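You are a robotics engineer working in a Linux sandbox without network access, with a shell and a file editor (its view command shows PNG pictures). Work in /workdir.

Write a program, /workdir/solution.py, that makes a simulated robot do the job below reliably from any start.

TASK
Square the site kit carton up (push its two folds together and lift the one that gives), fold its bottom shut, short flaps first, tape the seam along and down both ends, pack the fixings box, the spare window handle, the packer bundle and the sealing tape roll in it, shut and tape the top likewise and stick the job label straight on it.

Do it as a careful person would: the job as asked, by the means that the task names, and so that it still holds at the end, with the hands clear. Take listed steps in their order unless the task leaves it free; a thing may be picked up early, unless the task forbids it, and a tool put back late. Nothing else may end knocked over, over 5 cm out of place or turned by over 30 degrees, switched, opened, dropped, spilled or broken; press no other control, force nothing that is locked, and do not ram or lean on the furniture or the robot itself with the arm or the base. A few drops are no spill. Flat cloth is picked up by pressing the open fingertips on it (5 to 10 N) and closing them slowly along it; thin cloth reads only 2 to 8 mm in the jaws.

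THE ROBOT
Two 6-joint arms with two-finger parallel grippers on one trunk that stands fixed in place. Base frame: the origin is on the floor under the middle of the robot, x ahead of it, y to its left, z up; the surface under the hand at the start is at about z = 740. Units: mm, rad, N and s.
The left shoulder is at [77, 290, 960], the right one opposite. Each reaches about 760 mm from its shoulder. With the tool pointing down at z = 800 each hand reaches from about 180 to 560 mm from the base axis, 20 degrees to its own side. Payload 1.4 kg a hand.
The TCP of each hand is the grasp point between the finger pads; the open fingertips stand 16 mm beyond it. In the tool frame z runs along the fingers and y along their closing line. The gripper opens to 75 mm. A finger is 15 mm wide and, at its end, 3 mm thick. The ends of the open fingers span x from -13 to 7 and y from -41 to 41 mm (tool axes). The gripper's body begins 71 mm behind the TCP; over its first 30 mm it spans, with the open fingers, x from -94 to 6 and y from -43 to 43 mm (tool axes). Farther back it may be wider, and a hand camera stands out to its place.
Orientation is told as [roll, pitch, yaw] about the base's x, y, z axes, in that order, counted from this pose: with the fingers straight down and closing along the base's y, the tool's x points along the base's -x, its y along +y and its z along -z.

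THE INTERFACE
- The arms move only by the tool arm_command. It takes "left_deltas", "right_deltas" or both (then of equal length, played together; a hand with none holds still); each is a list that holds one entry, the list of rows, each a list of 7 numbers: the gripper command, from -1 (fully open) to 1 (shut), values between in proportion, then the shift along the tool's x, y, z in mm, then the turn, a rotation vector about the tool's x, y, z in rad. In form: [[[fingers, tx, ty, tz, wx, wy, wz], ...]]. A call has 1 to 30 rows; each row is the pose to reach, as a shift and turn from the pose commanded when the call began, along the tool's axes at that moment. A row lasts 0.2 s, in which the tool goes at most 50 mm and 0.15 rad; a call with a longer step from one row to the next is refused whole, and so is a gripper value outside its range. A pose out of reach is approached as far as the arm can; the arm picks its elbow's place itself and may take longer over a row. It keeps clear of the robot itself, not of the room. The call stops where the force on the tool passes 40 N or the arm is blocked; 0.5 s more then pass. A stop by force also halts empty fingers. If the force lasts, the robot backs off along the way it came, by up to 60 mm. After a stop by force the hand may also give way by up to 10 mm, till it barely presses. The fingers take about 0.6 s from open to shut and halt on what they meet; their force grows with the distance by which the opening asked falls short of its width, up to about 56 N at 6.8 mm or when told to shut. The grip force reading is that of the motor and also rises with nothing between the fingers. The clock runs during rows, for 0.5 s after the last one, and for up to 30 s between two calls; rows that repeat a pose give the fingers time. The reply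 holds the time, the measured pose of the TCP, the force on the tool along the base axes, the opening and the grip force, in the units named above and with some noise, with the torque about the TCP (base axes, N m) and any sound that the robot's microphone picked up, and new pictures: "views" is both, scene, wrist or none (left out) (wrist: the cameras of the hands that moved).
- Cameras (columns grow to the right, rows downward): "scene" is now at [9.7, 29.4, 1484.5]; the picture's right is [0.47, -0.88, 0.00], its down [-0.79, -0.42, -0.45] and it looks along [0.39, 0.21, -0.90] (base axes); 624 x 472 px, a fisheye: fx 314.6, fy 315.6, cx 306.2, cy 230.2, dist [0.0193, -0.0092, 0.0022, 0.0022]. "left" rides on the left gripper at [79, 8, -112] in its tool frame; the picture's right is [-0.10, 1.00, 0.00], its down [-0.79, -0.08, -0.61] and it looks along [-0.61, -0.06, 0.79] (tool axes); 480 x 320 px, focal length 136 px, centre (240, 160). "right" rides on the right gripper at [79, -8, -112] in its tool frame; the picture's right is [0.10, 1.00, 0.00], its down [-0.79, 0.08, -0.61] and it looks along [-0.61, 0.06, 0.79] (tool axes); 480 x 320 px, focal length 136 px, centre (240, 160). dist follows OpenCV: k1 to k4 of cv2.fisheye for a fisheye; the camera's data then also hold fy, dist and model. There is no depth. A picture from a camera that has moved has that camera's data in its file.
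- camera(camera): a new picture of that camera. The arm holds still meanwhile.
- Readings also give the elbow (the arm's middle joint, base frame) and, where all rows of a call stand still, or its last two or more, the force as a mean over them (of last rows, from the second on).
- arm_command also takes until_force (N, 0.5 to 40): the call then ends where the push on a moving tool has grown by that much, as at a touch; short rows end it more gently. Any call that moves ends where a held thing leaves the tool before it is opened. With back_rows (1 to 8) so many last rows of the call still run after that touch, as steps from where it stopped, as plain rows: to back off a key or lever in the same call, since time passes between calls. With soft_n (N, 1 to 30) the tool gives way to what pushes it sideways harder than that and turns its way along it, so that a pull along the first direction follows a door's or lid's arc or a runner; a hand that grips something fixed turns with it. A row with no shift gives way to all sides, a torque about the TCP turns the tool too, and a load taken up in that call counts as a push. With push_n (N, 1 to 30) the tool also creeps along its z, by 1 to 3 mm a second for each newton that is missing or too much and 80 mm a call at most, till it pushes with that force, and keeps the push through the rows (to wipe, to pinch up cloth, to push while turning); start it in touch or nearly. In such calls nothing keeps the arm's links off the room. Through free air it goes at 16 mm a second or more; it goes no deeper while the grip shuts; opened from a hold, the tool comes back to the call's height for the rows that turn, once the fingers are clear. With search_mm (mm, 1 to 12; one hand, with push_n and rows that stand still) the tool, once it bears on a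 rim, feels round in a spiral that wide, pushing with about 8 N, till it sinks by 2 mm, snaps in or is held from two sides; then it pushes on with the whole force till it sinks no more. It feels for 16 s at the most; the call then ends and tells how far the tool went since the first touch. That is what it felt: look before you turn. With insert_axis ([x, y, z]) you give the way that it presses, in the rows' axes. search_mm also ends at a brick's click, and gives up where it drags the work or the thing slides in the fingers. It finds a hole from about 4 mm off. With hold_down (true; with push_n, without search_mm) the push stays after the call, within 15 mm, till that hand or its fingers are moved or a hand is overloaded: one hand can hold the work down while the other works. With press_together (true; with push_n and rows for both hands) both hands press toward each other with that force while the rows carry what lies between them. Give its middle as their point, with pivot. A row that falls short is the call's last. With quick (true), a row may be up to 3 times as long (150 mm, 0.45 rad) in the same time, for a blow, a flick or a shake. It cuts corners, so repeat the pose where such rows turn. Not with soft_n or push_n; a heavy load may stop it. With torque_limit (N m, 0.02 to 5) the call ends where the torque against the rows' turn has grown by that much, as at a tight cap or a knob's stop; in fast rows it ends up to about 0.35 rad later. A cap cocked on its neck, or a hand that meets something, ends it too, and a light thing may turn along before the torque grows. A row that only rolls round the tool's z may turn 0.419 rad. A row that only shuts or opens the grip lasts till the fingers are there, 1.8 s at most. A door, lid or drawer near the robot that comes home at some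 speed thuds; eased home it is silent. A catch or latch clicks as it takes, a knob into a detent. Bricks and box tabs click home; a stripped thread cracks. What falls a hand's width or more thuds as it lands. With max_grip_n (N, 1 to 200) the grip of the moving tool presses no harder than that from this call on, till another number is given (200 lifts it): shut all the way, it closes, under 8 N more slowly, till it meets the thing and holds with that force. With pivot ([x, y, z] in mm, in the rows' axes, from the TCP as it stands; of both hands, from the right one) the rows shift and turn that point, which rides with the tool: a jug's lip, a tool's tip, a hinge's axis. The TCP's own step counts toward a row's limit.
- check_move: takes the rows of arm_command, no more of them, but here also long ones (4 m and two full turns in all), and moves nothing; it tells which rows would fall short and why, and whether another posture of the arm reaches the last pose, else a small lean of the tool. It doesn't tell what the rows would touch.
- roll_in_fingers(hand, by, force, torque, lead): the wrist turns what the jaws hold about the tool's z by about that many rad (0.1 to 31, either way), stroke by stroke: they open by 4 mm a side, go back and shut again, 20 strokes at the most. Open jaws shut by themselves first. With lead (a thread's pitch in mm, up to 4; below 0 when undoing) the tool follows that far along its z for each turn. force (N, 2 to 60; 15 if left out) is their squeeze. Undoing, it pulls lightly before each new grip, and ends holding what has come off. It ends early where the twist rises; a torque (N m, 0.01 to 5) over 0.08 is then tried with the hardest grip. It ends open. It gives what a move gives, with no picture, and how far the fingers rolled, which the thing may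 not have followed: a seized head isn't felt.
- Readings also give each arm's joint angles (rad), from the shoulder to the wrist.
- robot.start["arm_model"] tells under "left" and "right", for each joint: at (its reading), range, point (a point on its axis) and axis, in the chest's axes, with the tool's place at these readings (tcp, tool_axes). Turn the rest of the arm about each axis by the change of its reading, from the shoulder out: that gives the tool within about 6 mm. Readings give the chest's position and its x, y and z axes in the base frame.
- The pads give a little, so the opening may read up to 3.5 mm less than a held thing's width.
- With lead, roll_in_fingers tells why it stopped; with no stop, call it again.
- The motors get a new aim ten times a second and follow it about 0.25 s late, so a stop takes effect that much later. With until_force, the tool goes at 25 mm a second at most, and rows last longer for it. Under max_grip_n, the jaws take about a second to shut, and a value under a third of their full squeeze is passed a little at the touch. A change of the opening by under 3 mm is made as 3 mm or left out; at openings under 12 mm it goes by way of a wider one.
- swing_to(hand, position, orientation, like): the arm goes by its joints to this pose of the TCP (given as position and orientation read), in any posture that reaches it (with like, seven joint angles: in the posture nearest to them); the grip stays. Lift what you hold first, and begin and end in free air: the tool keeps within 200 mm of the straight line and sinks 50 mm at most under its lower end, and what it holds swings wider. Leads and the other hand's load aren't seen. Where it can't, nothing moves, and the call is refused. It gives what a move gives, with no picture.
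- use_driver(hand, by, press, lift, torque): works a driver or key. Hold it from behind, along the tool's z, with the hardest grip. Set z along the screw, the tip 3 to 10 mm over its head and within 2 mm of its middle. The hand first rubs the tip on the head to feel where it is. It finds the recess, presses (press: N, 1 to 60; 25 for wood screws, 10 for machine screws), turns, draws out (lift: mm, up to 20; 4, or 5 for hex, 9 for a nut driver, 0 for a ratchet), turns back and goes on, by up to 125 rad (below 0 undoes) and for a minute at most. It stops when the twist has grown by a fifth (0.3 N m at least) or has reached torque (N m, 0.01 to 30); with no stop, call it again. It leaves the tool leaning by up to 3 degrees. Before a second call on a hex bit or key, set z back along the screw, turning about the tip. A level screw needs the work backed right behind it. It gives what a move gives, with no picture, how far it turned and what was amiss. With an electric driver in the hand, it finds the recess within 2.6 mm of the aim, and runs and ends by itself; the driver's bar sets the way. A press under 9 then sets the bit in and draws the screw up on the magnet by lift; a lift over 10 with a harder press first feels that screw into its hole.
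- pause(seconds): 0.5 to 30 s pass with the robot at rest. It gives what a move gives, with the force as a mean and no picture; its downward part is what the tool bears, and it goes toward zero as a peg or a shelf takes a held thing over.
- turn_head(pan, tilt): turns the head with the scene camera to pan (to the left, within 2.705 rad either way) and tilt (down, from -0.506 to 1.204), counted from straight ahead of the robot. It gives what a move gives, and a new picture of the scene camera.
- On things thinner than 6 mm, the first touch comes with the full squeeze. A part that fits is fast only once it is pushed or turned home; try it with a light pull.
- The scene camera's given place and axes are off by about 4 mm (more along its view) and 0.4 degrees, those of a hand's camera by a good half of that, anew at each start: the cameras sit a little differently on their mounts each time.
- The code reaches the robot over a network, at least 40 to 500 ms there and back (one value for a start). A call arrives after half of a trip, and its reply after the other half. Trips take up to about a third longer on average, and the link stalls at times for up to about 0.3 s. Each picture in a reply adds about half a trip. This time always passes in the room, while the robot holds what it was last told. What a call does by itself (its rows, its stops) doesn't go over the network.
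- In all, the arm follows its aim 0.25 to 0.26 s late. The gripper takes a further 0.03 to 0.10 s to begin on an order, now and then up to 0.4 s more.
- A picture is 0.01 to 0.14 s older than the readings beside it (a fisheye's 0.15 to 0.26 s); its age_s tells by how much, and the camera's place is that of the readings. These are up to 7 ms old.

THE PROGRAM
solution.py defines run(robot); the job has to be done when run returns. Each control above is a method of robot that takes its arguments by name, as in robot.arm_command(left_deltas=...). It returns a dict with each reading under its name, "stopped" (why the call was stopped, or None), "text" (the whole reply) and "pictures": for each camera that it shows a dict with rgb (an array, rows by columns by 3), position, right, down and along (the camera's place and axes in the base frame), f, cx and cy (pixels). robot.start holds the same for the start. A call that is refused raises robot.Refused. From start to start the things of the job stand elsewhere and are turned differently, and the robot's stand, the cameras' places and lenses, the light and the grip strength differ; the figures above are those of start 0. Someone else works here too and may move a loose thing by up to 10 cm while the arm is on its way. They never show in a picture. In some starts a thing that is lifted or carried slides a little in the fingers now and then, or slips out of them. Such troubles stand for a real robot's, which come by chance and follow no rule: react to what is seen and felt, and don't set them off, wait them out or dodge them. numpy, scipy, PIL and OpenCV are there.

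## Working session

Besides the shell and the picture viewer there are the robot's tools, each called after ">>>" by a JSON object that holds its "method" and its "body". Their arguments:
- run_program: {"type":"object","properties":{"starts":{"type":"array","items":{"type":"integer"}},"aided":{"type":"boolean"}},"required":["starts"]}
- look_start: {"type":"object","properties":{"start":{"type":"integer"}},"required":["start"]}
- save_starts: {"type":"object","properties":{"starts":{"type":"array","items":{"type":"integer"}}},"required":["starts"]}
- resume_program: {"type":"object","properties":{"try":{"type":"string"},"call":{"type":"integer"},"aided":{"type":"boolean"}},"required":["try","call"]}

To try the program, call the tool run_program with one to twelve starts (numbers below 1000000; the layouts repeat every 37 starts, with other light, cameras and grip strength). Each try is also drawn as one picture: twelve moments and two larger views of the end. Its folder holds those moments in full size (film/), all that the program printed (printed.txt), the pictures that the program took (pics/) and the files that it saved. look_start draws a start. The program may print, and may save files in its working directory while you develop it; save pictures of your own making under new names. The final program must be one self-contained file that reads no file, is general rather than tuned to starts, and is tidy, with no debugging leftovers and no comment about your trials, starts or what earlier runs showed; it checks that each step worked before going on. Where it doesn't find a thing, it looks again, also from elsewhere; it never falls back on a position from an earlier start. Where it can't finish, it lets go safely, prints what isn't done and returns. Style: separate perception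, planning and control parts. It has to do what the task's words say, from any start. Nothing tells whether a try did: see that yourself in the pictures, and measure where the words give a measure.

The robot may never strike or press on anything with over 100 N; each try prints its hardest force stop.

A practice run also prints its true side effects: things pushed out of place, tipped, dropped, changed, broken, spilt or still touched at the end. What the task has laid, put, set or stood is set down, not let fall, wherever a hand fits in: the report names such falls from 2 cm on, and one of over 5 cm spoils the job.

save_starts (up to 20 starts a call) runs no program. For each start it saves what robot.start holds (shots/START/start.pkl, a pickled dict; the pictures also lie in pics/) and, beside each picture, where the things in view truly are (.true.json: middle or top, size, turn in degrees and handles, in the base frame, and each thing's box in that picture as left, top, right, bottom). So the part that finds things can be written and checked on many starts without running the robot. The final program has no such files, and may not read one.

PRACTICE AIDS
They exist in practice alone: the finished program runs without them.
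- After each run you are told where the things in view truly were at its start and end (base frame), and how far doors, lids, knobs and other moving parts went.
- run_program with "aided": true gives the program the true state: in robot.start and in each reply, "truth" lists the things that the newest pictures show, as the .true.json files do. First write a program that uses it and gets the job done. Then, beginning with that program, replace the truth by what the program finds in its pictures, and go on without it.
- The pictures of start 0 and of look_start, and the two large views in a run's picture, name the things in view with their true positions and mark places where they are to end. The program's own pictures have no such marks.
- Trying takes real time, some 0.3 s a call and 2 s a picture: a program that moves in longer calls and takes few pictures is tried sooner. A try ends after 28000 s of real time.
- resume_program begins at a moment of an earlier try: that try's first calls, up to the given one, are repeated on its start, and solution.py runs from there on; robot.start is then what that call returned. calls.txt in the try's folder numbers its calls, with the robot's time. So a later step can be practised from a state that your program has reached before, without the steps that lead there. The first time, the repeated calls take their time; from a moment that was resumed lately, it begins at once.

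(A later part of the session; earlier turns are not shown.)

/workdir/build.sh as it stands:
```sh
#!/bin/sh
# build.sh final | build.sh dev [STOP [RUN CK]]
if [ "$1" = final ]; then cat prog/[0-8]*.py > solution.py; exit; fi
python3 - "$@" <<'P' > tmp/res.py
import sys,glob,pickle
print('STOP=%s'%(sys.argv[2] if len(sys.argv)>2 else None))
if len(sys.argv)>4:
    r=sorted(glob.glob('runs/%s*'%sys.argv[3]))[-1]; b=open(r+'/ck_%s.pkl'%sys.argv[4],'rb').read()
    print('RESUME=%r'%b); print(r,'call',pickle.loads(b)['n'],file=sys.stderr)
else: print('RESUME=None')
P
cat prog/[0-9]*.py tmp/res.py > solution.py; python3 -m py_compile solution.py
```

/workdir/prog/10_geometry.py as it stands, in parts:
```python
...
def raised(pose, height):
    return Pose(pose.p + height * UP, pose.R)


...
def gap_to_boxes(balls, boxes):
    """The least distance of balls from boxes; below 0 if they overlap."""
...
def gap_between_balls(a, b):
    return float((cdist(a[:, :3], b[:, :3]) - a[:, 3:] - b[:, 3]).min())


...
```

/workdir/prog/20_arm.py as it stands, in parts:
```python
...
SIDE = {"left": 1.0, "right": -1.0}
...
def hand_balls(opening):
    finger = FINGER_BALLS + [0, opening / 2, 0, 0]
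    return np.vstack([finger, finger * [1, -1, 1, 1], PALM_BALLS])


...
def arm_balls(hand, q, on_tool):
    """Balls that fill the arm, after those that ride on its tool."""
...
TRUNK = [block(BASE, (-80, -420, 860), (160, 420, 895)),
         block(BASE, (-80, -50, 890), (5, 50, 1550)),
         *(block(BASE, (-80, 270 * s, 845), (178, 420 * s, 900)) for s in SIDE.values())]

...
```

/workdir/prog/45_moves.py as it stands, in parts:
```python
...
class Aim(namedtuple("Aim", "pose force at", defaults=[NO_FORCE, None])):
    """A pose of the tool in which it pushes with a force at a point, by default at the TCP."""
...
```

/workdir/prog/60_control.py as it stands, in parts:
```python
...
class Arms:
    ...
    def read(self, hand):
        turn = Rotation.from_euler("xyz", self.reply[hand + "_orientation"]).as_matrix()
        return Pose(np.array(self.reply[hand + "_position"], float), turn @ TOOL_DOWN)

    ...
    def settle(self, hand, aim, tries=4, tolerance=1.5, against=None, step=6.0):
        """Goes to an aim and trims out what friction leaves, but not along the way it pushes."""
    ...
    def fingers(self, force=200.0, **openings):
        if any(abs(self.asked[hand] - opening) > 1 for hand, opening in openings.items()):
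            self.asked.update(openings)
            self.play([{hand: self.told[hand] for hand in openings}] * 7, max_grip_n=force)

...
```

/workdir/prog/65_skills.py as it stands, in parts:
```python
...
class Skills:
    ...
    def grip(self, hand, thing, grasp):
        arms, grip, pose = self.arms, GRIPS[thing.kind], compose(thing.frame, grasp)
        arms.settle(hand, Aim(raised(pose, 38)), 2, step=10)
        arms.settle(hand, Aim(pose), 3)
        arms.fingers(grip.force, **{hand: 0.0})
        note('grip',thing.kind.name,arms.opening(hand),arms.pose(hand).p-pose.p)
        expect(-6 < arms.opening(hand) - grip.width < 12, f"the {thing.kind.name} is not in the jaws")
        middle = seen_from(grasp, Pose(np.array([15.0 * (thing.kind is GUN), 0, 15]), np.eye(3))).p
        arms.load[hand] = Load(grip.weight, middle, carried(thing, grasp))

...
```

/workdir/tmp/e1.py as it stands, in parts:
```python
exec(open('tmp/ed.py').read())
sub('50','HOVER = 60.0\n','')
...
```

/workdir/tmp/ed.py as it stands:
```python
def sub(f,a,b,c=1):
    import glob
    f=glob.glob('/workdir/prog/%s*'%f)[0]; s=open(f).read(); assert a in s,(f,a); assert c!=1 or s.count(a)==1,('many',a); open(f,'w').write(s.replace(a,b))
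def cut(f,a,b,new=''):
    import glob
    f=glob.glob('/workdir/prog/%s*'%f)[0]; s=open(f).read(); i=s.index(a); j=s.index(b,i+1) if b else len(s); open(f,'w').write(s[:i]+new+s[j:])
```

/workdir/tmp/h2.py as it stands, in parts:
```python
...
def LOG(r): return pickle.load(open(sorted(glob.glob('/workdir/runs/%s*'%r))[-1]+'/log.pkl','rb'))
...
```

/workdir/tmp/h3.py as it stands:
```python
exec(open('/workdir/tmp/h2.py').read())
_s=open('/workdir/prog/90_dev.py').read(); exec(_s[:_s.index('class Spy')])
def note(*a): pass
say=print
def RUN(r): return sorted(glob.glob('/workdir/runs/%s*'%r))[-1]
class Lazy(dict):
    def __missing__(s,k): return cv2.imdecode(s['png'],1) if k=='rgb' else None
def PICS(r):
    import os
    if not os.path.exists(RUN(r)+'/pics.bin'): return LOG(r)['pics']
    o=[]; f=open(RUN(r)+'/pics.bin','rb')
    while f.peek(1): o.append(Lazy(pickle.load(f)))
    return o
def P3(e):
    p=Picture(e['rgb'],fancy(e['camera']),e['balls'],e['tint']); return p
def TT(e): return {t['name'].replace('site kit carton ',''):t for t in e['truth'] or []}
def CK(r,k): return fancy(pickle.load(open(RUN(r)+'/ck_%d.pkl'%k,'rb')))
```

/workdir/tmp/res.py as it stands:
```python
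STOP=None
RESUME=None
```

```bash
cd /workdir && cat > tmp/body2.py <<'E'
exec(open('/workdir/tmp/h3.py').read())
for r,ns in (('075_start150',[113,114]),('076_start187',[95,96]),('076_start211',[68,69,76,77,86,87,121,122,123]),('066_start3',[368])):
  for c in LOG(r)['calls']:
    if c['n'] in ns:
        R=c['reply']; q={h:np.delete(np.array(R[h+'_joint angles']),2) for h in SIDE}
        b={h:arm_balls(h,q[h],hand_balls(20)) for h in SIDE}
        g=np.array([[gap_to_boxes(b['right'][i:i+1],[t]) for t in TRUNK] for i in range(len(b['right'])-10)])
        i,j=np.unravel_index(g.argmin(),g.shape)
        print(r,c['n'],any('out of reach' in k for k in R),'arms %.0f'%gap_between_balls(b['left'],b['right']),'ball',i-len(b['right']),b['right'][i].round(),'box',j,'%.0f'%g.min(),R['left_elbow'])
E
python3 tmp/body2.py; sed -n 150,538p prog/50_plan.py
```

```text
075_start150 113 False arms 128 ball -21 [177. 246. 801.  16.] box 2 34 [76.1, 366.1, 1219.8]
075_start150 114 True arms 127 ball -21 [176. 246. 801.  16.] box 2 34 [76.1, 366.1, 1219.8]
076_start187 95 True arms 167 ball -21 [184. 227. 835.  16.] box 0 19 [78.0, 370.2, 1218.9]
076_start187 96 True arms 169 ball -21 [181. 223. 829.  16.] box 0 21 [78.0, 370.2, 1218.9]
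076_start211 68 False arms 155 ball -21 [174. 233. 841.  16.] box 0 8 [75.1, 372.8, 1218.1]
076_start211 69 True arms 155 ball -21 [174. 233. 841.  16.] box 0 8 [75.1, 372.8, 1218.1]
076_start211 76 False arms 140 ball -21 [170. 231. 871.  16.] box 0 -6 [75.1, 372.8, 1218.1]
076_start211 77 True arms 142 ball -21 [170. 231. 869.  16.] box 0 -6 [75.1, 372.8, 1218.1]
076_start211 86 False arms 129 ball -21 [168. 234. 883.  16.] box 0 -8 [75.1, 372.8, 1218.1]
076_start211 87 True arms 138 ball -21 [167. 230. 873.  16.] box 0 -9 [75.1, 372.8, 1218.1]
076_start211 121 False arms 149 ball -21 [179. 213. 879.  16.] box 0 3 [75.1, 372.8, 1218.1]
076_start211 122 False arms 160 ball -21 [177. 210. 863.  16.] box 0 1 [75.1, 372.8, 1218.1]
076_start211 123 False arms 160 ball -21 [178. 211. 862.  16.] box 0 2 [75.1, 372.8, 1218.1]
066_start3 368 True arms 192 ball -21 [ 178. -123.  830.   16.] box 0 19 [189.9, 285.0, 1200.0]


def fit_flap_hold(carton, spot, boxes):
    def merits(hold):
        aims = [by_the_flap(hold, share) for share in (0, 1, 0.2, 0.35, 0.5, 0.7)]
        yield 2 * merit({"left": aims + [by_the_flap(hold, 0, 55), by_the_flap(hold, 1, 60)]}, boxes)

    return choose((FlapHold(carton, spot, turn, slant) for slant in (0, 8, 16, 24, 30)
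                   for turn in (30, 15, 42, 0, 52)), merits)


def short_flap_paths(carton):
    return both(lambda hand, angle: on_short_flap(hand, carton, angle, gap=20 * (angle == 0)), (0, 70, OVERBEND[carton.kind]))


def long_flap_paths(carton):
    return joined(both(lambda hand, angle: on_long_flap(hand, carton, angle, gap=25 * (angle < 30)), (20, 50, 90)),
                  {"left": [astride_seam(carton, 70), astride_seam(carton), beside_seam(carton)]})


def taping_paths(carton):
    end, top = TO_END + ROLLER_RADIUS, CARD + ROLLER_RADIUS
    return {"right": [with_roller(carton, (x, 0, z), slope) for x, z, slope in (
        (end + 25, top + 15, 85), (end + 25, top - 60, 88), (78, top, 84), (0, top, 60),
        (-55, top, 43), (-end - 20, top, 43), (-end, top - 60, 43), (-end, top - 60, 62))]}


def label_paths(pinch, feeder):
    frame = label_frame(feeder)
    return {pinch.hand: [pinching(pinch, frame, *LABEL_PEEL[0], back=50)]
            + [pinching(pinch, frame, *way) for way in LABEL_PEEL[::3]]}


def laying_paths(pinch, carton):
    target, other = compose(rim(carton), pinch.place), OTHER[pinch.hand]
    return {pinch.hand: [pinching(pinch, target, *LABEL_LAY[0]), pinching(pinch, target, *LABEL_LAY[-1]),
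                         pinching(pinch, target, *LABEL_LAY[-1], back=55)],
            other: [on_label(other, carton, target, x, 40) for x in (48, -48)]}


Transfer = namedtuple("Transfer", "hand thing grasp target")
Drag = namedtuple("Drag", "presses thing spot")
Shift = namedtuple("Shift", "hold landed")
ACROSS, ASLANT = Spot(410, -20, -90), Spot(400, -20, -60)  # for the first flaps, and on the way there
ALONG = Spot(435, -40, -19)  # for the other flaps and for the tape
OVER_FLAPS = TABLE + TO_SHUT_FACE + TO_FLAP_EDGES + 20


def grip_paths(hand, frame, grasp, height):
    pose = compose(frame, grasp)
    return {hand: [Aim(pose), Aim(above(pose, height))]}


def packing_merits(carton):
    for kind in CONTENTS:
        hand, walls = hand_balls(GRIPS[kind].width + 6), open_walls(carton)
        yield choose(itertools.product(grasps(kind), berths(carton, kind)), lambda way: [
            merit(grip_paths("left", way[1], way[0], OVER_FLAPS - way[1].p[2]), walls, hand, 7)]).merit


def finger_room(thing):
    grip = GRIPS[thing.kind]
    middle, half = np.array([grip.xs[0], grip.y, 0.0]), np.array([30, grip.width / 2 + 24, 1])
    return block(thing.frame, middle - half, middle + half)


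def alike(thing):
    """The thing, turned in each way that it looks the same."""
    step = {ROUND: 20, EITHER_END: 180}.get(thing.kind.yaws, 360)
    return [thing.moved(thing.spot._replace(yaw=thing.spot.yaw + turn)) for turn in range(0, 360, step)]


class Planner:
    """Chooses places, holds and grasps among the things as they were last seen."""

    def __init__(self, bench, things):
        self.bench, self.things = bench, things
        self.front, self.left = bench.spot.x - BENCH_DEPTH / 2, bench.spot.y + BENCH_WIDTH / 2

    def obstacles(self, *but):
        return boxes_of(thing for name, thing in self.things.items() if name not in but)

    def around(self, *but):
        return self.obstacles(*but) + bench_top(8)

    def grid(self, xs, ys, yaws, first):
        spots = [Spot(*spot) for spot in itertools.product(xs, ys, yaws)]
        return sorted(spots, key=lambda spot: apart(spot, first) + 2 * abs(spot.yaw - first.yaw))

    def standing_room(self, thing, room=30.0, inside=95.0):
        """Merit of a place: well within the bench's edge and clear of the other things."""
        own = thing.boxes()
        gaps = [gap_on_bench(a, b) for a in own for b in self.obstacles(thing.kind.name)
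                if apart(a.centre, b.centre) < math.hypot(*a.half[:2]) + math.hypot(*b.half[:2]) + 2 * room]
        if thing.kind in CONTENTS:
            footing = 1 - overhang(self.bench, np.vstack([corners(box) for box in own])).max() / 10
        else:
            footing = ramp(-overhang(self.bench, np.mean([box.centre for box in own], axis=0)), 40, inside)
        return min(footing, min(gaps, default=2 * room) / room)

    def transfer(self, thing, targets, options, walls=None, hands=tuple(SIDE)):
        """How to take a thing, with one of some grasps, to one of some frames."""
        around = self.around(thing.kind.name)
        there = walls + self.around(thing.kind.name, "carton") if walls else around
        width = GRIPS[thing.kind].width
        wide, narrow = hand_balls(min(width + 20, WIDE_OPEN)), hand_balls(width + 6)
        best = Choice(0.0, None)
        for grasp, hand in itertools.product(options, hands):
            pick = choose(alike(thing), lambda turned: [
                merit(grip_paths(hand, turned.frame, grasp, HOVER), around, wide, 8)])
            if pick.merit > best.merit:
                place = choose(targets, lambda target: [merit(grip_paths(
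                    hand, target, grasp, OVER_FLAPS - target.p[2] if walls else 45), there, narrow, 7)])
                if min(pick.merit, place.merit) > best.merit:
                    best = Choice(min(pick.merit, place.merit),
                                  Transfer(hand, pick.option, grasp, place.option))
            if best.merit >= 0.85:
                break
        return best

    def parking(self, thing, spots, suits=lambda parked: True, count=60):
        """A transfer to one of the first few spots that are free and that suit."""
        def free(parked):
            return (self.standing_room(parked, 14) >= 1 and all(
                gap_on_bench(finger_room(a), box) > 0 for other in others
                for a, b in ((parked, other), (other, parked)) if a.kind in GRIPS for box in b.boxes()))

        others = [other for other in self.things.values() if other.kind is not thing.kind]
        frames = (parked.frame for parked in map(thing.moved, spots) if free(parked) and suits(parked))
        return self.transfer(thing, list(itertools.islice(frames, count)), grasps(thing.kind, True))

    def facing_left_arm(self, xs, ys, turn=0.0):
        return [Spot(x, y, bearing((x, y, 0) - shoulder("left")) / 2 + turn) for y in ys for x in xs]

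    def store(self, thing):
        """Spots to the left of where the carton is worked on, from the bench's corner outwards."""
        spots = self.facing_left_arm(range(int(self.front) + 30, 590, 14), range(min(int(self.left) - 16, 400), 150, -7))
        return sorted((spot for spot in spots if not self.in_the_way(thing.moved(spot), 6)),
                      key=lambda spot: 0.6 * spot.x - spot.y)

    def in_the_way(self, thing, margin=0.0):
        nearest = min(solid.points[:, 1].min() for solid in thing.solids())
        return nearest < np.clip(self.left - 190, 130, 215) + margin

    def askew(self, thing):
        """How far the handle is turned from the only way round that it can be packed."""
        wanted, = self.facing_left_arm(thing.spot[:1], thing.spot[1:2])
        return wrap(thing.spot.yaw - wanted.yaw) if thing.kind is HANDLE else 0.0

    def clearing(self):
        """The next transfer or drag that makes room for the work, or None if there is none."""
        def away(thing):
            return apart(thing.spot, shoulder("left"))

        def ways():
            for thing in strays:
                yield self.parking(thing, self.store(thing), count=120)
            for thing in (thing for thing in strays if away(thing) > 500 or abs(self.askew(thing)) > 85):
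                spots = self.facing_left_arm(range(int(self.front) + 30, 480, 20), range(140, -41, -20),
                                             np.clip(self.askew(thing), -70, 70))
                yield self.parking(thing, spots, count=150)
                for aside in (40, 20, 0, -20, 60, -40) if away(thing) > 450 else ():
                    yield self.drag(thing, Spot(thing.spot.x - 110, thing.spot.y + aside, thing.spot.yaw))

        items = [self.things[kind.name] for kind in CONTENTS]
        strays = [thing for thing in items
                  if self.in_the_way(thing) or away(thing) > 570 or abs(self.askew(thing)) > 65]
        return first_good(ways(), 0.5).option

    def into_carton(self, thing):
        carton = self.things["carton"]
        return self.transfer(thing, berths(carton, thing.kind), grasps(thing.kind), open_walls(carton), ("left",))

    def packing(self, kind):
        """The transfer of a thing into the carton, or else to where it can be taken better."""
        thing = self.things[kind.name]
        best = self.into_carton(thing)
        if best.merit < 0.35:
            spots = self.facing_left_arm(range(int(self.front) + 30, 500, 30),
                                         range(min(int(self.left) - 25, 400), 120, -30))
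            nearer = self.parking(thing, spots, lambda parked: self.into_carton(parked).merit > best.merit + 0.2, 4)
            best = nearer if nearer.option else best
        return best.option_or("no way is found to pack the " + kind.name)

    def to_hand(self, gun):
        return merit(grip_paths("right", gun.frame, TAPING_GRASP, HOVER), self.around(GUN.name), hand_balls(47), 10)

    def gun_to_hand(self):
        """A transfer that lays the gun so that it can be taken for taping."""
        spots = [Spot(x, y, bearing((x, y, 0) - shoulder("right")) + turn)
                 for x in range(int(self.front) + 50, 520, 25) for y in range(-700, -359, 25)
                 for turn in (75, 90, 105)]
        spots.sort(key=lambda spot: apart(spot, self.things[GUN.name].spot) + spot.y)
        return self.parking(self.things[GUN.name], spots, lambda gun: self.to_hand(gun) >= 1.3, 25)

    def gun_home(self, home):
        """A transfer to the gun's own place, or as little short of it as the arm's reach demands."""
        gun, out = self.things[GUN.name], bearing(pose_of(home).p - shoulder("right"))
        turn = np.clip(wrap(out - home.yaw), -1, 1)
        spots = [Spot(*(pose_of(home).p - short * heading(out))[:2], home.yaw + 0.6 * short * turn)
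                 for short in (0, 10, 20)]
        return self.transfer(gun, [pose_of(spot) for spot in spots], grasps(GUN, True), hands=("right",))

    def spot_for(self, thing, merits, spots):
        """Where the thing is now if that will do, else the first of the spots that suits well,
        even if the thing lands a little off it."""
        def robust(spot):
            yield from merits(thing.moved(spot))
            for off in ((7, 7, 3), (7, -7, -3), (-7, 0, 0)):
                yield from (value / 0.6 for value in merits(thing.moved(Spot(*np.add(spot, off)))))

        here = choose([thing], merits).merit
        if here >= 0.6:
            return thing.spot
        best = choose(spots, robust)
        if best.merit < 0.3:
            best = choose(spots, lambda spot: merits(thing.moved(spot)))
        if here > 0 and (best.merit < 1.6 * here or near(best.option, thing.spot, 14, 5)):
            return thing.spot
        return best.option_or("no place suits the " + thing.kind.name)

    def carton_spots(self, yaws, first):
        xs = range(max(360, int(self.front) + 60), 520, 15)[:7]
        return self.grid(xs, range(-160, 161, 20), yaws, first)

    def squaring_spot(self, flat):
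        boxes = self.obstacles("carton")

        def merits(there):
            ends = np.array([point(there.frame, *FLAT_FOLDS[hand] - 25 * SIDE[hand] * X) for hand in SIDE])
            yield -overhang(self.bench, ends).max() / 10
            yield merit(squaring_paths(there), boxes, room=15)
            yield self.standing_room(there._replace(angles=(125.0,)), 10)
            yield fit_flap_hold(there._replace(angles=(90.0,)), ASLANT, boxes).merit
            if there is not flat:
                yield self.drag(flat, there.spot).merit

        xs = [x for x in range(380, 520, 20) if x >= self.front + 55][:5]
        yaws = [flat.spot.yaw + wrap(yaw - flat.spot.yaw) for yaw in (-70, -80, -90, -100)]
        return self.spot_for(flat, merits, self.grid(xs, range(-200, 1, 25), yaws, flat.spot))

    def drag(self, thing, spot):
        """Which hands press where, and how pitched, to slide a thing to a spot."""
        def path(press):
            return [pressing_on(press, way[k], up) for k, up in ((0, 40), (0, 0), (2, 0), (4, 0), (4, 40))]

        def pressing(places):
            found = [choose((Press(hand, place, pitch, roll * SIDE[hand]) for pitch in (10, 22, 34, 45, 55, 62)
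                             for roll in (1, -1)), lambda press: [merit({hand: path(press)}, boxes, room=12)])
                     for hand, place in places.items()]
            worst = min(choice.merit for choice in found)
            if worst > 0 and len(found) == 2:
                worst = min(worst, arms_apart(*(path(choice.option) for choice in found)) / 20)
            return Choice(worst, Drag([choice.option for choice in found], thing, spot))

        boxes = self.obstacles(thing.kind.name)
        way = [between(thing.spot, spot, share) for share in np.linspace(0, 1, 5)]
        free = min(self.standing_room(thing.moved(step), 10) for step in way[1:])
        if free < min(self.standing_room(thing, 10), 0.5) - 0.1:
            return Choice(0.0, None)
        return first_good(map(pressing, press_places(thing, spot)), 1.0)

    def shift(self, hold_to, landings, merits=lambda landed: ()):
        """The best of some ways for the carton to land, with the hold that takes it there."""
        def all_merits(landed):
            yield self.standing_room(landed)
            yield fit_hold(hold_to(landed.spot), boxes).merit
            yield from merits(landed)

        boxes = self.around("carton")
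        best = choose(landings, all_merits)
        return best._replace(option=best.option and Shift(
            fit_hold(hold_to(best.option.spot), boxes).option, best.option))

    def stand_up(self, lying):
        """Stands the carton where its first flaps can be folded, or else on the way there."""
        def landing(wanted, merits):
            def all_merits(landed):
                yield from merits(landed)
                yield self.by_flap(lying, landed).merit

            spots = self.carton_spots((wanted.yaw, wanted.yaw + 10), wanted)[:120]
            return choose((Thing(UPSIDE_DOWN, spot, OPEN) for spot in spots), all_merits)

        ways = (ACROSS, self.short_flap_merits), (ASLANT, lambda landed: [self.standing_room(landed)])
        best = first_good(itertools.starmap(landing, ways), 0.8)
        return self.by_flap(lying, best.option_or("no place is found to stand the carton"))

    def by_flap(self, carton, landed):
        best = fit_flap_hold(carton, landed.spot, self.obstacles("carton"))
        return best._replace(option=best.option and Shift(best.option, landed))

    def carry(self, carton, spot):
        """The first of one or two shifts that take the standing carton to a spot."""
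        def straight(start):
            return self.shift(functools.partial(carrying, start, by_ends=False), [start.moved(spot)])

        if carton.kind is UPSIDE_DOWN and max(carton.angles[2:]) < 15:
            best = self.by_flap(carton, carton.moved(spot))
            if best.merit >= 0.5:
                return best
        best = straight(carton)
        halfway = between(carton.spot, spot, 0.5)
        by_ends = carton.spot.yaw < -50
        if best.merit < 0.5:
            stops = self.carton_spots((-38, -46, -54) if by_ends else (halfway.yaw,), halfway)[:120]
            best = max(best, self.shift(functools.partial(carrying, carton, by_ends=by_ends),
                                        map(carton.moved, stops), lambda stop: [straight(stop).merit]),
                       key=lambda choice: choice.merit)
        return best

    def short_flap_merits(self, carton):
        yield self.standing_room(carton, inside=68.0)
        yield merit(short_flap_paths(carton), self.around("carton"))

    def crease(self, carton, side):
        def merits(crease):
            ways = (0, 55), (0, 0), (CREASED, 0), (CREASE_REST, 55)
            yield merit({crease.hand: [creasing(crease, carton, *way) for way in ways]}, self.around("carton"))

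        hands = ("right", "left")[::side]
        return choose((Crease(hand, side, turn) for turn in (20, 35, 50) for hand in hands), merits)

    def folding_spot(self, carton):
        def merits(there):
            yield from self.short_flap_merits(there)
            if there is not carton and carton.kind is UPSIDE_DOWN:
                yield self.by_flap(carton, there).merit

        if carton.kind is UPRIGHT:
            return self.spot_for(carton, merits, self.carton_spots((-14, -19, -24), ALONG))
        return self.spot_for(carton, merits, self.carton_spots((-80, -90, -98), ACROSS))

    def taping_spot(self, carton):
        gun = np.vstack([carried(Thing(GUN, carton.spot), TAPING_GRASP), hand_balls(GRIPS[GUN].width)])

        def merits(carton):
            yield self.standing_room(carton, inside=80.0)
            yield merit(long_flap_paths(carton), self.around("carton"))
            yield from (self.crease(carton, side).merit for side in uncreased(carton))
            yield merit(taping_paths(carton), self.around("carton", GUN.name), gun, 18)

        return self.spot_for(carton, merits, self.carton_spots((-14, -19, -24, -30), ALONG))

    def packing_spot(self, carton):
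        def merits(carton):
            yield self.standing_room(carton, 40, 62.0)
            yield from packing_merits(carton)

        return self.spot_for(carton, merits, self.carton_spots((-20,), carton.spot))

    def tipping_spot(self, carton):
        def merits(there):
            yield self.standing_room(there)
            yield fit_hold(tipping_on_end(there, there.spot), self.around("carton")).merit

        return self.spot_for(carton, merits, self.carton_spots((-12, 0), carton.spot))

    def tip_on_end(self, carton):
        spot = self.tipping_spot(carton)
        if spot != carton.spot:
            return self.carry(carton, spot)
        spots = self.carton_spots((-12, 0), Spot(420, carton.spot.y / 2, -12))[:90]
        return self.shift(functools.partial(tipping_on_end, carton), (Thing(ON_END, spot) for spot in spots),
                          lambda on_end: [fit_hold(tipping_upright(on_end, on_end.spot), self.around("carton")).merit])

    def tip_upright(self, carton):
        spots = self.carton_spots((-20, -10, 0), Spot(400, carton.spot.y, -20))[:90]
        return self.shift(functools.partial(tipping_upright, carton),
                          (Thing(UPRIGHT, spot, OPEN) for spot in spots))

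    def labelling(self, carton):
        feeder, fixed = self.things[FEEDER.name], self.around("carton")
        around = boxes_of([carton, self.things[LEAFLET.name]]) + bench_top(8)

        def merits(pinch):
            yield merit(laying_paths(pinch, carton), fixed, room=15)
            yield merit(label_paths(pinch, feeder), around, hand_balls(30), 15)

        return choose((Pinch(hand, turn, roll, place)
                       for turn in (0, -15, 15, -30, 30, -45, 45, -60, 60) for hand in SIDE
                       for roll in (1, -1) for place in LABEL_PLACES), merits)

    def labelling_spot(self, carton):
        def merits(carton):
            yield self.standing_room(carton, 15)
            yield self.labelling(carton).merit

        return self.spot_for(carton, merits, self.carton_spots((-25, 0), carton.spot)[::3])
```

```bash
cd /workdir && python3 - <<'E'
exec(open('tmp/ed.py').read())
sub('20','(-80, 270 * s, 845), (178, 420 * s, 900)','(-80, 245 * s, 790), (178, 420 * s, 900)')
sub('65','''        arms.settle(hand, Aim(raised(pose, 38)), 2, step=10)
        arms.settle(hand, Aim(pose), 3)
        arms.fingers(grip.force''','''        for height in (50, 43, 36, 22, 10):
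            arms.settle(hand, Aim(raised(pose, height)), 1, 0.0, step=8)
        arms.settle(hand, Aim(pose), 2)
        arms.fingers(grip.force''')
E
SHORT=1 OMP_NUM_THREADS=1 timeout 500 python3 tmp/pl.py 2>&1 | cut -c1-220 | grep '!!\|Trouble\|Error' | head -20; ./build.sh dev
```

```text
 8 fr265 F 401,-276,-67 f(15/0) w(15/0) p(18/18) s(0/0) !!0.4 drag 380,-200,-70(3.3 [(34, 1.0), (10, -1.0)]) up 390, -20,-90(0.5 52/30) T >F360,-160,-19(2.1) !!0.5 t 1 2 2 4
11 fr363 F 516,-266,-66 f(30/0) w(0/0) p(0/0) s(15/0) drag 480,-200,-90(2.8 [(45, 1.0), (10, -1.0)]) up 437, -20,-80(2.2 52/16) T >F422,-100,-19(5.8) !!0.5 t 1 0 0 4
13 fr367 F 474, -98,-60 f(15/0) w(12/12) p(0/0) drag 480, -75,-80(1.7 [(10, 1.0), (10, -1.0)]) up 441, -20,-80(1.8 52/16) T >F426,  20,-24(5.2) !!0.5 t 1 0 0 4
15 fr367 F 524,-206,-98 f(30/0) w(12/12) p(0/0) s(0/0) drag 500,-175,-90(3.0 [(34, 1.0), (10, -1.0)]) up 441, -20,-80(2.5 52/16) T >F426,   0,-24(5.2) !!0.5 t 1 0 0 4
17 fr368 F 536,-121,-89 f(0/0) w(30/0) s(45/0) DRAGl p(30/0) up 443, -20,-80(1.3 52/8) T >F428,   0,-24(4.9) !!0.5 t 2 0 0 4
31 fr220 F 391,-267,  6 f(0/0) w(0/0) s(0/0) !!0.4 drag 380, -75,-70(1.8 [(22, 1.0), (10, -1.0)]) up 375, -20,-90(1.7 42/30) T >F405,-120,-19(4.4) t 1 2 0 1
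33 fr365 F 557,-251,-122 f(0/0) p(15/0) s(0/0) wR(45/0) w(0/0) drag 480,-200,-90(2.1 [(45, 1.0), (10, -1.0)]) up 439, -20,-80(2.2 52/16) T >F424,  20,-24(5.5) !!0.5 t 3 0 0 4
```

>>> {"method": "run_program", "body": {"starts": [185,186,187,192,193,196,202,207,208,211,216,218]}}

```text
start 185: the program ran to its end; ended at 2874 s after 1298 calls; force stops 0; side effects: none; picture: runs/077_start185/film.png
truly, at the start (base frame, mm): site kit carton middle [486.0, -177.0, 742.0], turned -76.0 degrees; fixings box middle [465.0, 310.0, 756.0], turned -94.0 degrees; site kit carton inside top [445.0, -188.0, 818.0], turned -76.0 degrees; spare window handle middle [479.0, 86.0, 749.0], turned -72.0 degrees; packer bundle middle [347.0, 34.0, 752.0], turned -8.0 degrees; sealing tape roll middle [350.0, 180.0, 750.0], turned 130.0 degrees; job label middle [600.0, 109.0, 815.0], turned -117.0 degrees; site kit carton left bottom flap middle [397.0, -163.0, 748.0], turned to 0.0 degrees (shut 90.0, open 0.0); site kit carton front bottom flap middle [402.0, -198.0, 742.0], turned to 0.0 degrees (shut 90.0, open 0.0); site kit carton left wall middle [477.0, -143.0, 748.0], turned to 2.0 degrees (shut 90.0, open 0.0); site kit carton back bottom flap middle [439.0, -344.0, 751.0], turned to 0.0 degrees (shut 90.0, open 0.0); site kit carton back wall middle [522.0, -323.0, 751.0], turned to 178.0 degrees (shut 90.0, open 0.0); site kit carton left top flap middle [557.0, -123.0, 748.0], turned to 0.0 degrees (shut 90.0, open 0.0); site kit carton back top flap middle [606.0, -301.0, 751.0], turned to 0.0 degrees (shut 90.0, open 0.0); label feeder middle [623.0, 97.0, 777.0], turned -117.0 degrees
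truly, at the end (base frame, mm): site kit carton middle [404.0, -114.0, 790.0], turned 162.0 degrees; job label middle [447.0, -13.0, 840.0], turned -111.0 degrees
truly, parts that move: site kit carton left bottom flap turns from 90 (shut) to 0 (open) degrees: 0 at the start, 0 to 145.3 on the way, 89.7 at the end; site kit carton front bottom flap turns from 90 (shut) to 0 (open) degrees: 0 at the start, -1.3 to 90.3 on the way, 90 at the end; site kit carton left wall turns from 90 (shut) to 0 (open) degrees: 2 at the start, 2 to 135 on the way, 87.5 at the end; site kit carton back bottom flap turns from 90 (shut) to 0 (open) degrees: 0 at the start, -11.7 to 90 on the way, 89.9 at the end; site kit carton back wall turns from 90 (shut) to 0 (open) degrees: 178 at the start, 45 to 178 on the way, 90.9 at the end; site kit carton left top flap turns from 90 (shut) to 0 (open) degrees: 0 at the start, -10.3 to 140.1 on the way, 89.9 at the end; site kit carton back top flap turns from 90 (shut) to 0 (open) degrees: 0 at the start, -1.3 to 90 on the way, 89.8 at the end; site kit carton front top flap turns from 90 (shut) to 0 (open) degrees: 0 at the start, -1.3 to 90.3 on the way, 90.1 at the end
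#475 TROUBLE stopped in row 10 (left hand): the held thing left the tool; the commanded pose is now the measured one
#629 TROUBLE the left hand falls short: row 1 (row 1: the arm would meet the other arm; short by 29.0 mm and 0.105 rad)
#844 TROUBLE the right hand feels nothing where it should
#916 TROUBLE the right hand feels nothing where it should
#1047 TROUBLE the right hand feels nothing where it should
#1298 ended after 18 press it on

start 186: the program ran to its end; ended at 1639 s after 668 calls; force stops 0; side effects: site gun is still touched; picture: runs/077_start186/film.png
truly, at the start (base frame, mm): fixings box middle [315.0, 66.0, 756.0], turned 29.0 degrees; site kit carton inside top [439.0, -61.0, 818.0], turned -103.0 degrees; spare window handle middle [501.0, 311.0, 749.0], turned 83.0 degrees; packer bundle middle [262.0, 224.0, 752.0], turned 74.0 degrees; sealing tape roll middle [438.0, 157.0, 750.0], turned 148.0 degrees; job label middle [602.0, 171.0, 815.0], turned -109.0 degrees; site kit carton front bottom flap middle [396.0, -50.0, 742.0], turned to 0.0 degrees (shut 90.0, open 0.0); site kit carton left bottom flap middle [408.0, -17.0, 748.0], turned to 0.0 degrees (shut 90.0, open 0.0); site kit carton back bottom flap middle [362.0, -196.0, 751.0], turned to 0.0 degrees (shut 90.0, open 0.0); site kit carton left wall middle [488.0, -36.0, 748.0], turned to 2.0 degrees (shut 90.0, open 0.0); site kit carton back wall middle [446.0, -216.0, 751.0], turned to 178.0 degrees (shut 90.0, open 0.0); label feeder middle [627.0, 163.0, 777.0], turned -109.0 degrees; site kit carton left top flap middle [569.0, -55.0, 748.0], turned to 0.0 degrees (shut 90.0, open 0.0); site kit carton back top flap middle [530.0, -236.0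, 751.0], turned to 0.0 degrees (shut 90.0, open 0.0)
truly, at the end (base frame, mm): site kit carton middle [370.0, -246.0, 864.0], turned -12.0 degrees; fixings box middle [302.0, 403.0, 756.0], turned 12.0 degrees; site kit carton inside top [386.0, -171.0, 906.0], turned -12.0 degrees; spare window handle middle [290.0, 338.0, 749.0], turned 4.0 degrees; packer bundle middle [427.0, 399.0, 752.0], turned 179.0 degrees; sealing tape roll middle [519.0, 401.0, 750.0], turned 154.0 degrees; job label middle [602.0, 171.0, 815.0], turned -109.0 degrees; red tape gun middle [386.0, -123.0, 1354.0], turned 41.0 degrees
truly, parts that move: site kit carton front bottom flap turns from 90 (shut) to 0 (open) degrees: 0 at the start, -3.4 to 90.3 on the way, 90.1 at the end; site kit carton left bottom flap turns from 90 (shut) to 0 (open) degrees: 0 at the start, -0.9 to 147.3 on the way, 89.8 at the end; site kit carton back bottom flap turns from 90 (shut) to 0 (open) degrees: 0 at the start, -23 to 90.3 on the way, 89.9 at the end; site kit carton left wall turns from 90 (shut) to 0 (open) degrees: 2 at the start, 2 to 135 on the way, 87.6 at the end; site kit carton back wall turns from 90 (shut) to 0 (open) degrees: 178 at the start, 45 to 178 on the way, 92.4 at the end; site kit carton left top flap turns from 90 (shut) to 0 (open) degrees: 0 at the start, -0.1 to 0 on the way, -0.1 at the end; site kit carton back top flap turns from 90 (shut) to 0 (open) degrees: 0 at the start, -2.6 to 4 on the way, 0.8 at the end; site kit carton front top flap turns from 90 (shut) to 0 (open) degrees: 0 at the start, 0 to 3.2 on the way, 1.3 at the end
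#493 TROUBLE what the right hand holds does not go down
#520 TROUBLE what the right hand holds does not go down
#523 TROUBLE the right hand falls short: row 4 (row 4: joint 4 at its end (1 is at the shoulder); short by 25.0 mm and 0.052 rad)
#668 TROUBLE the right hand falls short: row 3 (row 3: the arm is stretched; short by 17.0 mm and 0.07 rad)
#668 FAILED in 6 tape the bottom Trouble('the right hand falls short: row 3 (row 3: the arm is stretched; short by 17.0 mm and 0.07 rad)')
  File "solution.py", line 2693, in attempt

start 187: the program ran to its end; ended at 1233 s after 481 calls; force stops 0; side effects: none; picture: runs/077_start187/film.png
truly, at the start (base frame, mm): site kit carton middle [487.0, -290.0, 742.0], turned -106.0 degrees; fixings box middle [452.0, -3.0, 756.0], turned 96.0 degrees; site kit carton inside top [446.0, -278.0, 818.0], turned -106.0 degrees; spare window handle middle [436.0, 196.0, 749.0], turned -125.0 degrees; packer bundle middle [585.0, -119.0, 752.0], turned -153.0 degrees; sealing tape roll middle [341.0, -33.0, 750.0], turned -51.0 degrees; job label middle [633.0, 48.0, 815.0], turned -55.0 degrees; site kit carton left bottom flap middle [418.0, -233.0, 748.0], turned to 0.0 degrees (shut 90.0, open 0.0); site kit carton front bottom flap middle [404.0, -266.0, 742.0], turned to 0.0 degrees (shut 90.0, open 0.0); site kit carton left wall middle [497.0, -256.0, 748.0], turned to 2.0 degrees (shut 90.0, open 0.0); site kit carton back bottom flap middle [362.0, -410.0, 751.0], turned to 0.0 degrees (shut 90.0, open 0.0); site kit carton back wall middle [445.0, -434.0, 751.0], turned to 178.0 degrees (shut 90.0, open 0.0); site kit carton left top flap middle [576.0, -279.0, 748.0], turned to 0.0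 degrees (shut 90.0, open 0.0); site kit carton back top flap middle [528.0, -458.0, 751.0], turned to 0.0 degrees (shut 90.0, open 0.0)
truly, at the end (base frame, mm): fixings box middle [326.0, 327.0, 756.0], turned -178.0 degrees; site kit carton inside top [373.0, -2.0, 857.0], turned 92.0 degrees; spare window handle middle [478.0, 348.0, 749.0], turned 2.0 degrees; packer bundle middle [320.0, 204.0, 752.0], turned 169.0 degrees; sealing tape roll middle [425.0, 267.0, 750.0], turned -51.0 degrees; job label middle [633.0, 48.0, 815.0], turned -55.0 degrees; red tape gun middle [419.0, -628.0, 769.0], turned 36.0 degrees
truly, parts that move: site kit carton left bottom flap turns from 90 (shut) to 0 (open) degrees: 0 at the start, 0 to 146.3 on the way, 89.8 at the end; site kit carton front bottom flap turns from 90 (shut) to 0 (open) degrees: 0 at the start, -2 to 90.3 on the way, 90.1 at the end; site kit carton left wall turns from 90 (shut) to 0 (open) degrees: 2 at the start, 2 to 134 on the way, 87.5 at the end; site kit carton back bottom flap turns from 90 (shut) to 0 (open) degrees: 0 at the start, -9.9 to 89.9 on the way, 89.9 at the end; site kit carton back wall turns from 90 (shut) to 0 (open) degrees: 178 at the start, 46 to 178 on the way, 92.5 at the end; site kit carton left top flap turns from 90 (shut) to 0 (open) degrees: 0 at the start, 0 to 0.9 on the way, 0.8 at the end; site kit carton back top flap turns from 90 (shut) to 0 (open) degrees: 0 at the start, -0.2 to 2.2 on the way, 1.1 at the end; site kit carton front top flap turns from 90 (shut) to 0 (open) degrees: 0 at the start, -0.4 to 1.8 on the way, 1.2 at the end
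#475 TROUBLE no hold is found for the carton
#477 TROUBLE no hold is found for the carton
#479 TROUBLE no hold is found for the carton
#481 TROUBLE no hold is found for the carton
#481 FAILED in 7 turn it upright Trouble('no hold is found for the carton')
  File "solution.py", line 2693, in attempt

start 192: the program ran to its end; ended at 1431 s after 595 calls; force stops 0; side effects: none; picture: runs/077_start192/film.png
truly, at the start (base frame, mm): fixings box middle [514.0, 23.0, 756.0], turned 47.0 degrees; site kit carton inside top [460.0, -277.0, 818.0], turned 26.0 degrees; spare window handle middle [380.0, 291.0, 749.0], turned -179.0 degrees; packer bundle middle [509.0, 171.0, 752.0], turned -42.0 degrees; sealing tape roll middle [374.0, 71.0, 750.0], turned -166.0 degrees; job label middle [657.0, 30.0, 815.0], turned -87.0 degrees; site kit carton left top flap middle [374.0, -180.0, 748.0], turned to 0.0 degrees (shut 90.0, open 0.0); site kit carton left wall middle [410.0, -255.0, 748.0], turned to 2.0 degrees (shut 90.0, open 0.0); site kit carton front top flap middle [404.0, -162.0, 742.0], turned to 0.0 degrees (shut 90.0, open 0.0); site kit carton left bottom flap middle [446.0, -329.0, 748.0], turned to 0.0 degrees (shut 90.0, open 0.0); site kit carton front bottom flap middle [480.0, -317.0, 742.0], turned to 0.0 degrees (shut 90.0, open 0.0); site kit carton back top flap middle [539.0, -96.0, 751.0], turned to 0.0 degrees (shut 90.0, open 0.0); site kit carton back wall middle [576.0, -173.0, 751.0], turned to 178.0 degrees (shut 90.0, open 0.0); site kit carton back bottom flap middle [614.0, -251.0, 751.0], turned to 0.0 degrees (shut 90.0, open 0.0); label feeder middle [683.0, 31.0, 777.0], turned -87.0 degrees
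truly, at the end (base frame, mm): site kit carton middle [392.0, -76.0, 790.0], turned 161.0 degrees; fixings box middle [371.0, 377.0, 756.0], turned 7.0 degrees; site kit carton inside top [417.0, -3.0, 748.0], turned 161.0 degrees; spare window handle middle [390.0, 304.0, 749.0], turned -1.0 degrees; packer bundle middle [493.0, 390.0, 752.0], turned 5.0 degrees; sealing tape roll middle [493.0, 320.0, 750.0], turned -164.0 degrees; job label middle [657.0, 30.0, 815.0], turned -87.0 degrees; red tape gun middle [411.0, -654.0, 769.0], turned 34.0 degrees
truly, parts that move: site kit carton left top flap turns from 90 (shut) to 0 (open) degrees: 0 at the start, 0 to 0.6 on the way, 0.5 at the end; site kit carton left wall turns from 90 (shut) to 0 (open) degrees: 2 at the start, 2 to 134.8 on the way, 87.6 at the end; site kit carton front top flap turns from 90 (shut) to 0 (open) degrees: 0 at the start, -0.8 to 3.3 on the way, 1.5 at the end; site kit carton left bottom flap turns from 90 (shut) to 0 (open) degrees: 0 at the start, 0 to 148 on the way, 89.9 at the end; site kit carton front bottom flap turns from 90 (shut) to 0 (open) degrees: 0 at the start, -1.6 to 90.3 on the way, 90.1 at the end; site kit carton back top flap turns from 90 (shut) to 0 (open) degrees: 0 at the start, -0.7 to 2.5 on the way, 1.5 at the end; site kit carton back wall turns from 90 (shut) to 0 (open) degrees: 178 at the start, 45.2 to 178 on the way, 92.6 at the end; site kit carton back bottom flap turns from 90 (shut) to 0 (open) degrees: 0 at the start, -10.6 to 90.3 on the way, 90.2 at the end
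#571 TROUBLE the fixings box is not seen
#579 TROUBLE the fixings box is not seen
#587 TROUBLE the fixings box is not seen
#595 TROUBLE the fixings box is not seen
#595 FAILED in 8 pack the fixings box Trouble('the fixings box is not seen')
  File "solution.py", line 2693, in attempt

start 193: the program ran to its end; ended at 655 s after 222 calls; force stops 1, the hardest at 57 N; side effects: none; picture: runs/077_start193/film.png
truly, at the start (base frame, mm): site kit carton middle [397.0, -279.0, 742.0], turned -66.0 degrees; fixings box middle [409.0, -76.0, 756.0], turned -4.0 degrees; site kit carton inside top [359.0, -296.0, 818.0], turned -66.0 degrees; spare window handle middle [449.0, 60.0, 749.0], turned 95.0 degrees; packer bundle middle [594.0, 82.0, 752.0], turned -109.0 degrees; sealing tape roll middle [363.0, 79.0, 750.0], turned -78.0 degrees; job label middle [550.0, -71.0, 815.0], turned -103.0 degrees; site kit carton front bottom flap middle [318.0, -314.0, 742.0], turned to 0.0 degrees (shut 90.0, open 0.0); site kit carton left bottom flap middle [308.0, -280.0, 748.0], turned to 0.0 degrees (shut 90.0, open 0.0); site kit carton back bottom flap middle [379.0, -451.0, 751.0], turned to 0.0 degrees (shut 90.0, open 0.0); site kit carton left wall middle [383.0, -247.0, 748.0], turned to 2.0 degrees (shut 90.0, open 0.0); site kit carton back wall middle [458.0, -416.0, 751.0], turned to 178.0 degrees (shut 90.0, open 0.0); site kit carton left top flap middle [459.0, -214.0, 748.0], turned to 0.0 degrees (shut 90.0, open 0.0); site kit carton front top flap middle [477.0, -244.0, 742.0], turned to 0.0 degrees (shut 90.0, open 0.0); site kit carton back top flap middle [537.0, -382.0, 751.0], turned to 0.0 degrees (shut 90.0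, open 0.0); red tape gun middle [501.0, -683.0, 769.0], turned 33.0 degrees
truly, at the end (base frame, mm): site kit carton middle [286.0, 163.0, 742.0], turned -90.0 degrees; fixings box middle [372.0, 326.0, 756.0], turned -19.0 degrees; site kit carton inside top [244.0, 163.0, 818.0], turned -90.0 degrees; spare window handle middle [335.0, 294.0, 749.0], turned -2.0 degrees; packer bundle middle [489.0, 298.0, 752.0], turned 179.0 degrees; sealing tape roll middle [455.0, 227.0, 750.0], turned -83.0 degrees; job label middle [550.0, -71.0, 815.0], turned -103.0 degrees; red tape gun middle [501.0, -683.0, 769.0], turned 33.0 degrees; label feeder middle [575.0, -76.0, 777.0], turned -103.0 degrees; leaflet middle [809.0, -377.0, 873.0], turned -89.0 degrees; site kit carton right top flap middle [368.0, -15.0, 777.0], turned to -0.0 degrees (shut 90.0, open 0.0); site kit carton right wall middle [286.0, -15.0, 777.0], turned to 27.6 degrees (shut 90.0, open 0.0); site kit carton back top flap middle [372.0, 30.0, 815.0], turned to 0.1 degrees (shut 90.0, open 0.0); site kit carton left bottom flap middle [204.0, 208.0, 780.0], turned to -0.0 degrees (shut 90.0, open 0.0); site kit carton back wall middle [286.0, 30.0, 815.0], turned to 152.4 degrees (shut 90.0, open 0.0)
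truly, parts that move: site kit carton front bottom flap turns from 90 (shut) to 0 (open) degrees: 0 at the start, 0 to 1 on the way, 1 at the end; site kit carton left bottom flap turns from 90 (shut) to 0 (open) degrees: 0 at the start, 0 to 0 on the way, -0 at the end; site kit carton back bottom flap turns from 90 (shut) to 0 (open) degrees: 0 at the start, 0 to 0.5 on the way, 0.5 at the end; site kit carton left wall turns from 90 (shut) to 0 (open) degrees: 2 at the start, 2 to 86.8 on the way, 27.6 at the end; site kit carton back wall turns from 90 (shut) to 0 (open) degrees: 178 at the start, 93.2 to 178 on the way, 152.4 at the end; site kit carton left top flap turns from 90 (shut) to 0 (open) degrees: 0 at the start, 0 to 0.4 on the way, 0.4 at the end; site kit carton front top flap turns from 90 (shut) to 0 (open) degrees: 0 at the start, 0 to 0 on the way, 0 at the end; site kit carton back top flap turns from 90 (shut) to 0 (open) degrees: 0 at the start, 0 to 0.1 on the way, 0.1 at the end
#200 TROUBLE the left hand falls short: row 7 (row 7: joint 4 at its end (1 is at the shoulder); short by 23.0 mm and 0.07 rad)
#204 TROUBLE the right hand falls short: row 1 (row 1: joint 4 at its end (1 is at the shoulder); short by 34.0 mm and 0.07 rad)
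#206 TROUBLE the right hand falls short: row 5 (row 5: joint 4 at its end (1 is at the shoulder); short by 23.0 mm and 0.052 rad)
#222 TROUBLE stopped in row 9 (right hand): the force on the tool passed its limit at 57 N (the readings are from after the stop); the commanded pose is now the measured one
#222 FAILED in 2 square the carton up Trouble('stopped in row 9 (right hand): the force on the tool passed its limit at 57 N (the readings are from after the stop); the commanded pose is now the measured one')
  File "solution.py", line 2693, in attempt

start 196: the program ran to its end; ended at 942 s after 385 calls; force stops 0; side effects: none; picture: runs/077_start196/film.png
truly, at the start (base frame, mm): site kit carton middle [516.0, -266.0, 742.0], turned -66.0 degrees; fixings box middle [587.0, -21.0, 756.0], turned -55.0 degrees; site kit carton inside top [478.0, -283.0, 818.0], turned -66.0 degrees; spare window handle middle [540.0, 174.0, 749.0], turned 96.0 degrees; packer bundle middle [417.0, -29.0, 752.0], turned 63.0 degrees; sealing tape roll middle [417.0, 115.0, 750.0], turned -149.0 degrees; job label middle [729.0, 16.0, 815.0], turned -62.0 degrees; site kit carton left bottom flap middle [426.0, -268.0, 748.0], turned to 0.0 degrees (shut 90.0, open 0.0); site kit carton front bottom flap middle [437.0, -301.0, 742.0], turned to 0.0 degrees (shut 90.0, open 0.0); site kit carton left wall middle [501.0, -234.0, 748.0], turned to 2.0 degrees (shut 90.0, open 0.0); site kit carton back bottom flap middle [499.0, -438.0, 751.0], turned to 0.0 degrees (shut 90.0, open 0.0); site kit carton left top flap middle [576.0, -199.0, 748.0], turned to 0.0 degrees (shut 90.0, open 0.0); site kit carton back wall middle [578.0, -402.0, 751.0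], turned to 178.0 degrees (shut 90.0, open 0.0); site kit carton back top flap middle [657.0, -366.0, 751.0], turned to 0.0 degrees (shut 90.0, open 0.0)
truly, at the end (base frame, mm): site kit carton middle [516.0, 70.0, 864.0], turned -3.0 degrees; fixings box middle [418.0, 333.0, 756.0], turned 1.0 degrees; site kit carton inside top [519.0, 147.0, 906.0], turned -3.0 degrees; spare window handle middle [438.0, 261.0, 749.0], turned -4.0 degrees; packer bundle middle [546.0, 347.0, 752.0], turned 3.0 degrees; sealing tape roll middle [554.0, 276.0, 750.0], turned -151.0 degrees; job label middle [729.0, 16.0, 815.0], turned -62.0 degrees; red tape gun middle [517.0, -595.0, 769.0], turned 41.0 degrees
truly, parts that move: site kit carton left bottom flap turns from 90 (shut) to 0 (open) degrees: 0 at the start, 0 to 146.8 on the way, 89 at the end; site kit carton front bottom flap turns from 90 (shut) to 0 (open) degrees: 0 at the start, -2.2 to 90.3 on the way, 53.2 at the end; site kit carton left wall turns from 90 (shut) to 0 (open) degrees: 2 at the start, 2 to 135 on the way, 87.9 at the end; site kit carton back bottom flap turns from 90 (shut) to 0 (open) degrees: 0 at the start, -11.3 to 87.5 on the way, 68.2 at the end; site kit carton left top flap turns from 90 (shut) to 0 (open) degrees: 0 at the start, 0 to 0.7 on the way, 0.6 at the end; site kit carton back wall turns from 90 (shut) to 0 (open) degrees: 178 at the start, 45 to 178 on the way, 92.1 at the end; site kit carton back top flap turns from 90 (shut) to 0 (open) degrees: 0 at the start, 0 to 2.2 on the way, 1.1 at the end; site kit carton front top flap turns from 90 (shut) to 0 (open) degrees: 0 at the start, 0 to 1.3 on the way, 0.7 at the end
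#338 TROUBLE stopped in row 14 (right hand): the held thing left the tool; the commanded pose is now the measured one
#341 TROUBLE the left hand falls short: row 2 (row 2: joint 4 at its end (1 is at the shoulder); short by 23.0 mm and 0.035 rad)
#361 TROUBLE the tape gun is not in the jaws
#385 TROUBLE stopped in row 3 (right hand): the held thing left the tool; the commanded pose is now the measured one
#385 FAILED in 6 tape the bottom Trouble('stopped in row 3 (right hand): the held thing left the tool; the commanded pose is now the measured one')
  File "solution.py", line 2693, in attempt

start 202: the program ran to its end; ended at 701 s after 281 calls; force stops 0; side effects: none; picture: runs/077_start202/film.png
truly, at the start (base frame, mm): fixings box middle [417.0, 210.0, 756.0], turned -91.0 degrees; site kit carton inside top [488.0, -125.0, 818.0], turned -90.0 degrees; spare window handle middle [568.0, 222.0, 749.0], turned 34.0 degrees; packer bundle middle [736.0, 14.0, 752.0], turned 155.0 degrees; sealing tape roll middle [606.0, 68.0, 750.0], turned -92.0 degrees; job label middle [710.0, 130.0, 815.0], turned -90.0 degrees; site kit carton front bottom flap middle [444.0, -125.0, 742.0], turned to 0.0 degrees (shut 90.0, open 0.0); site kit carton left bottom flap middle [448.0, -90.0, 748.0], turned to 0.0 degrees (shut 90.0, open 0.0); site kit carton back bottom flap middle [444.0, -275.0, 751.0], turned to 0.0 degrees (shut 90.0, open 0.0); site kit carton left wall middle [530.0, -90.0, 748.0], turned to 2.0 degrees (shut 90.0, open 0.0); site kit carton back wall middle [530.0, -275.0, 751.0], turned to 178.0 degrees (shut 90.0, open 0.0); site kit carton left top flap middle [612.0, -90.0, 748.0], turned to 0.0 degrees (shut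 90.0, open 0.0); site kit carton back top flap middle [616.0, -275.0, 751.0], turned to 0.0 degrees (shut 90.0, open 0.0)
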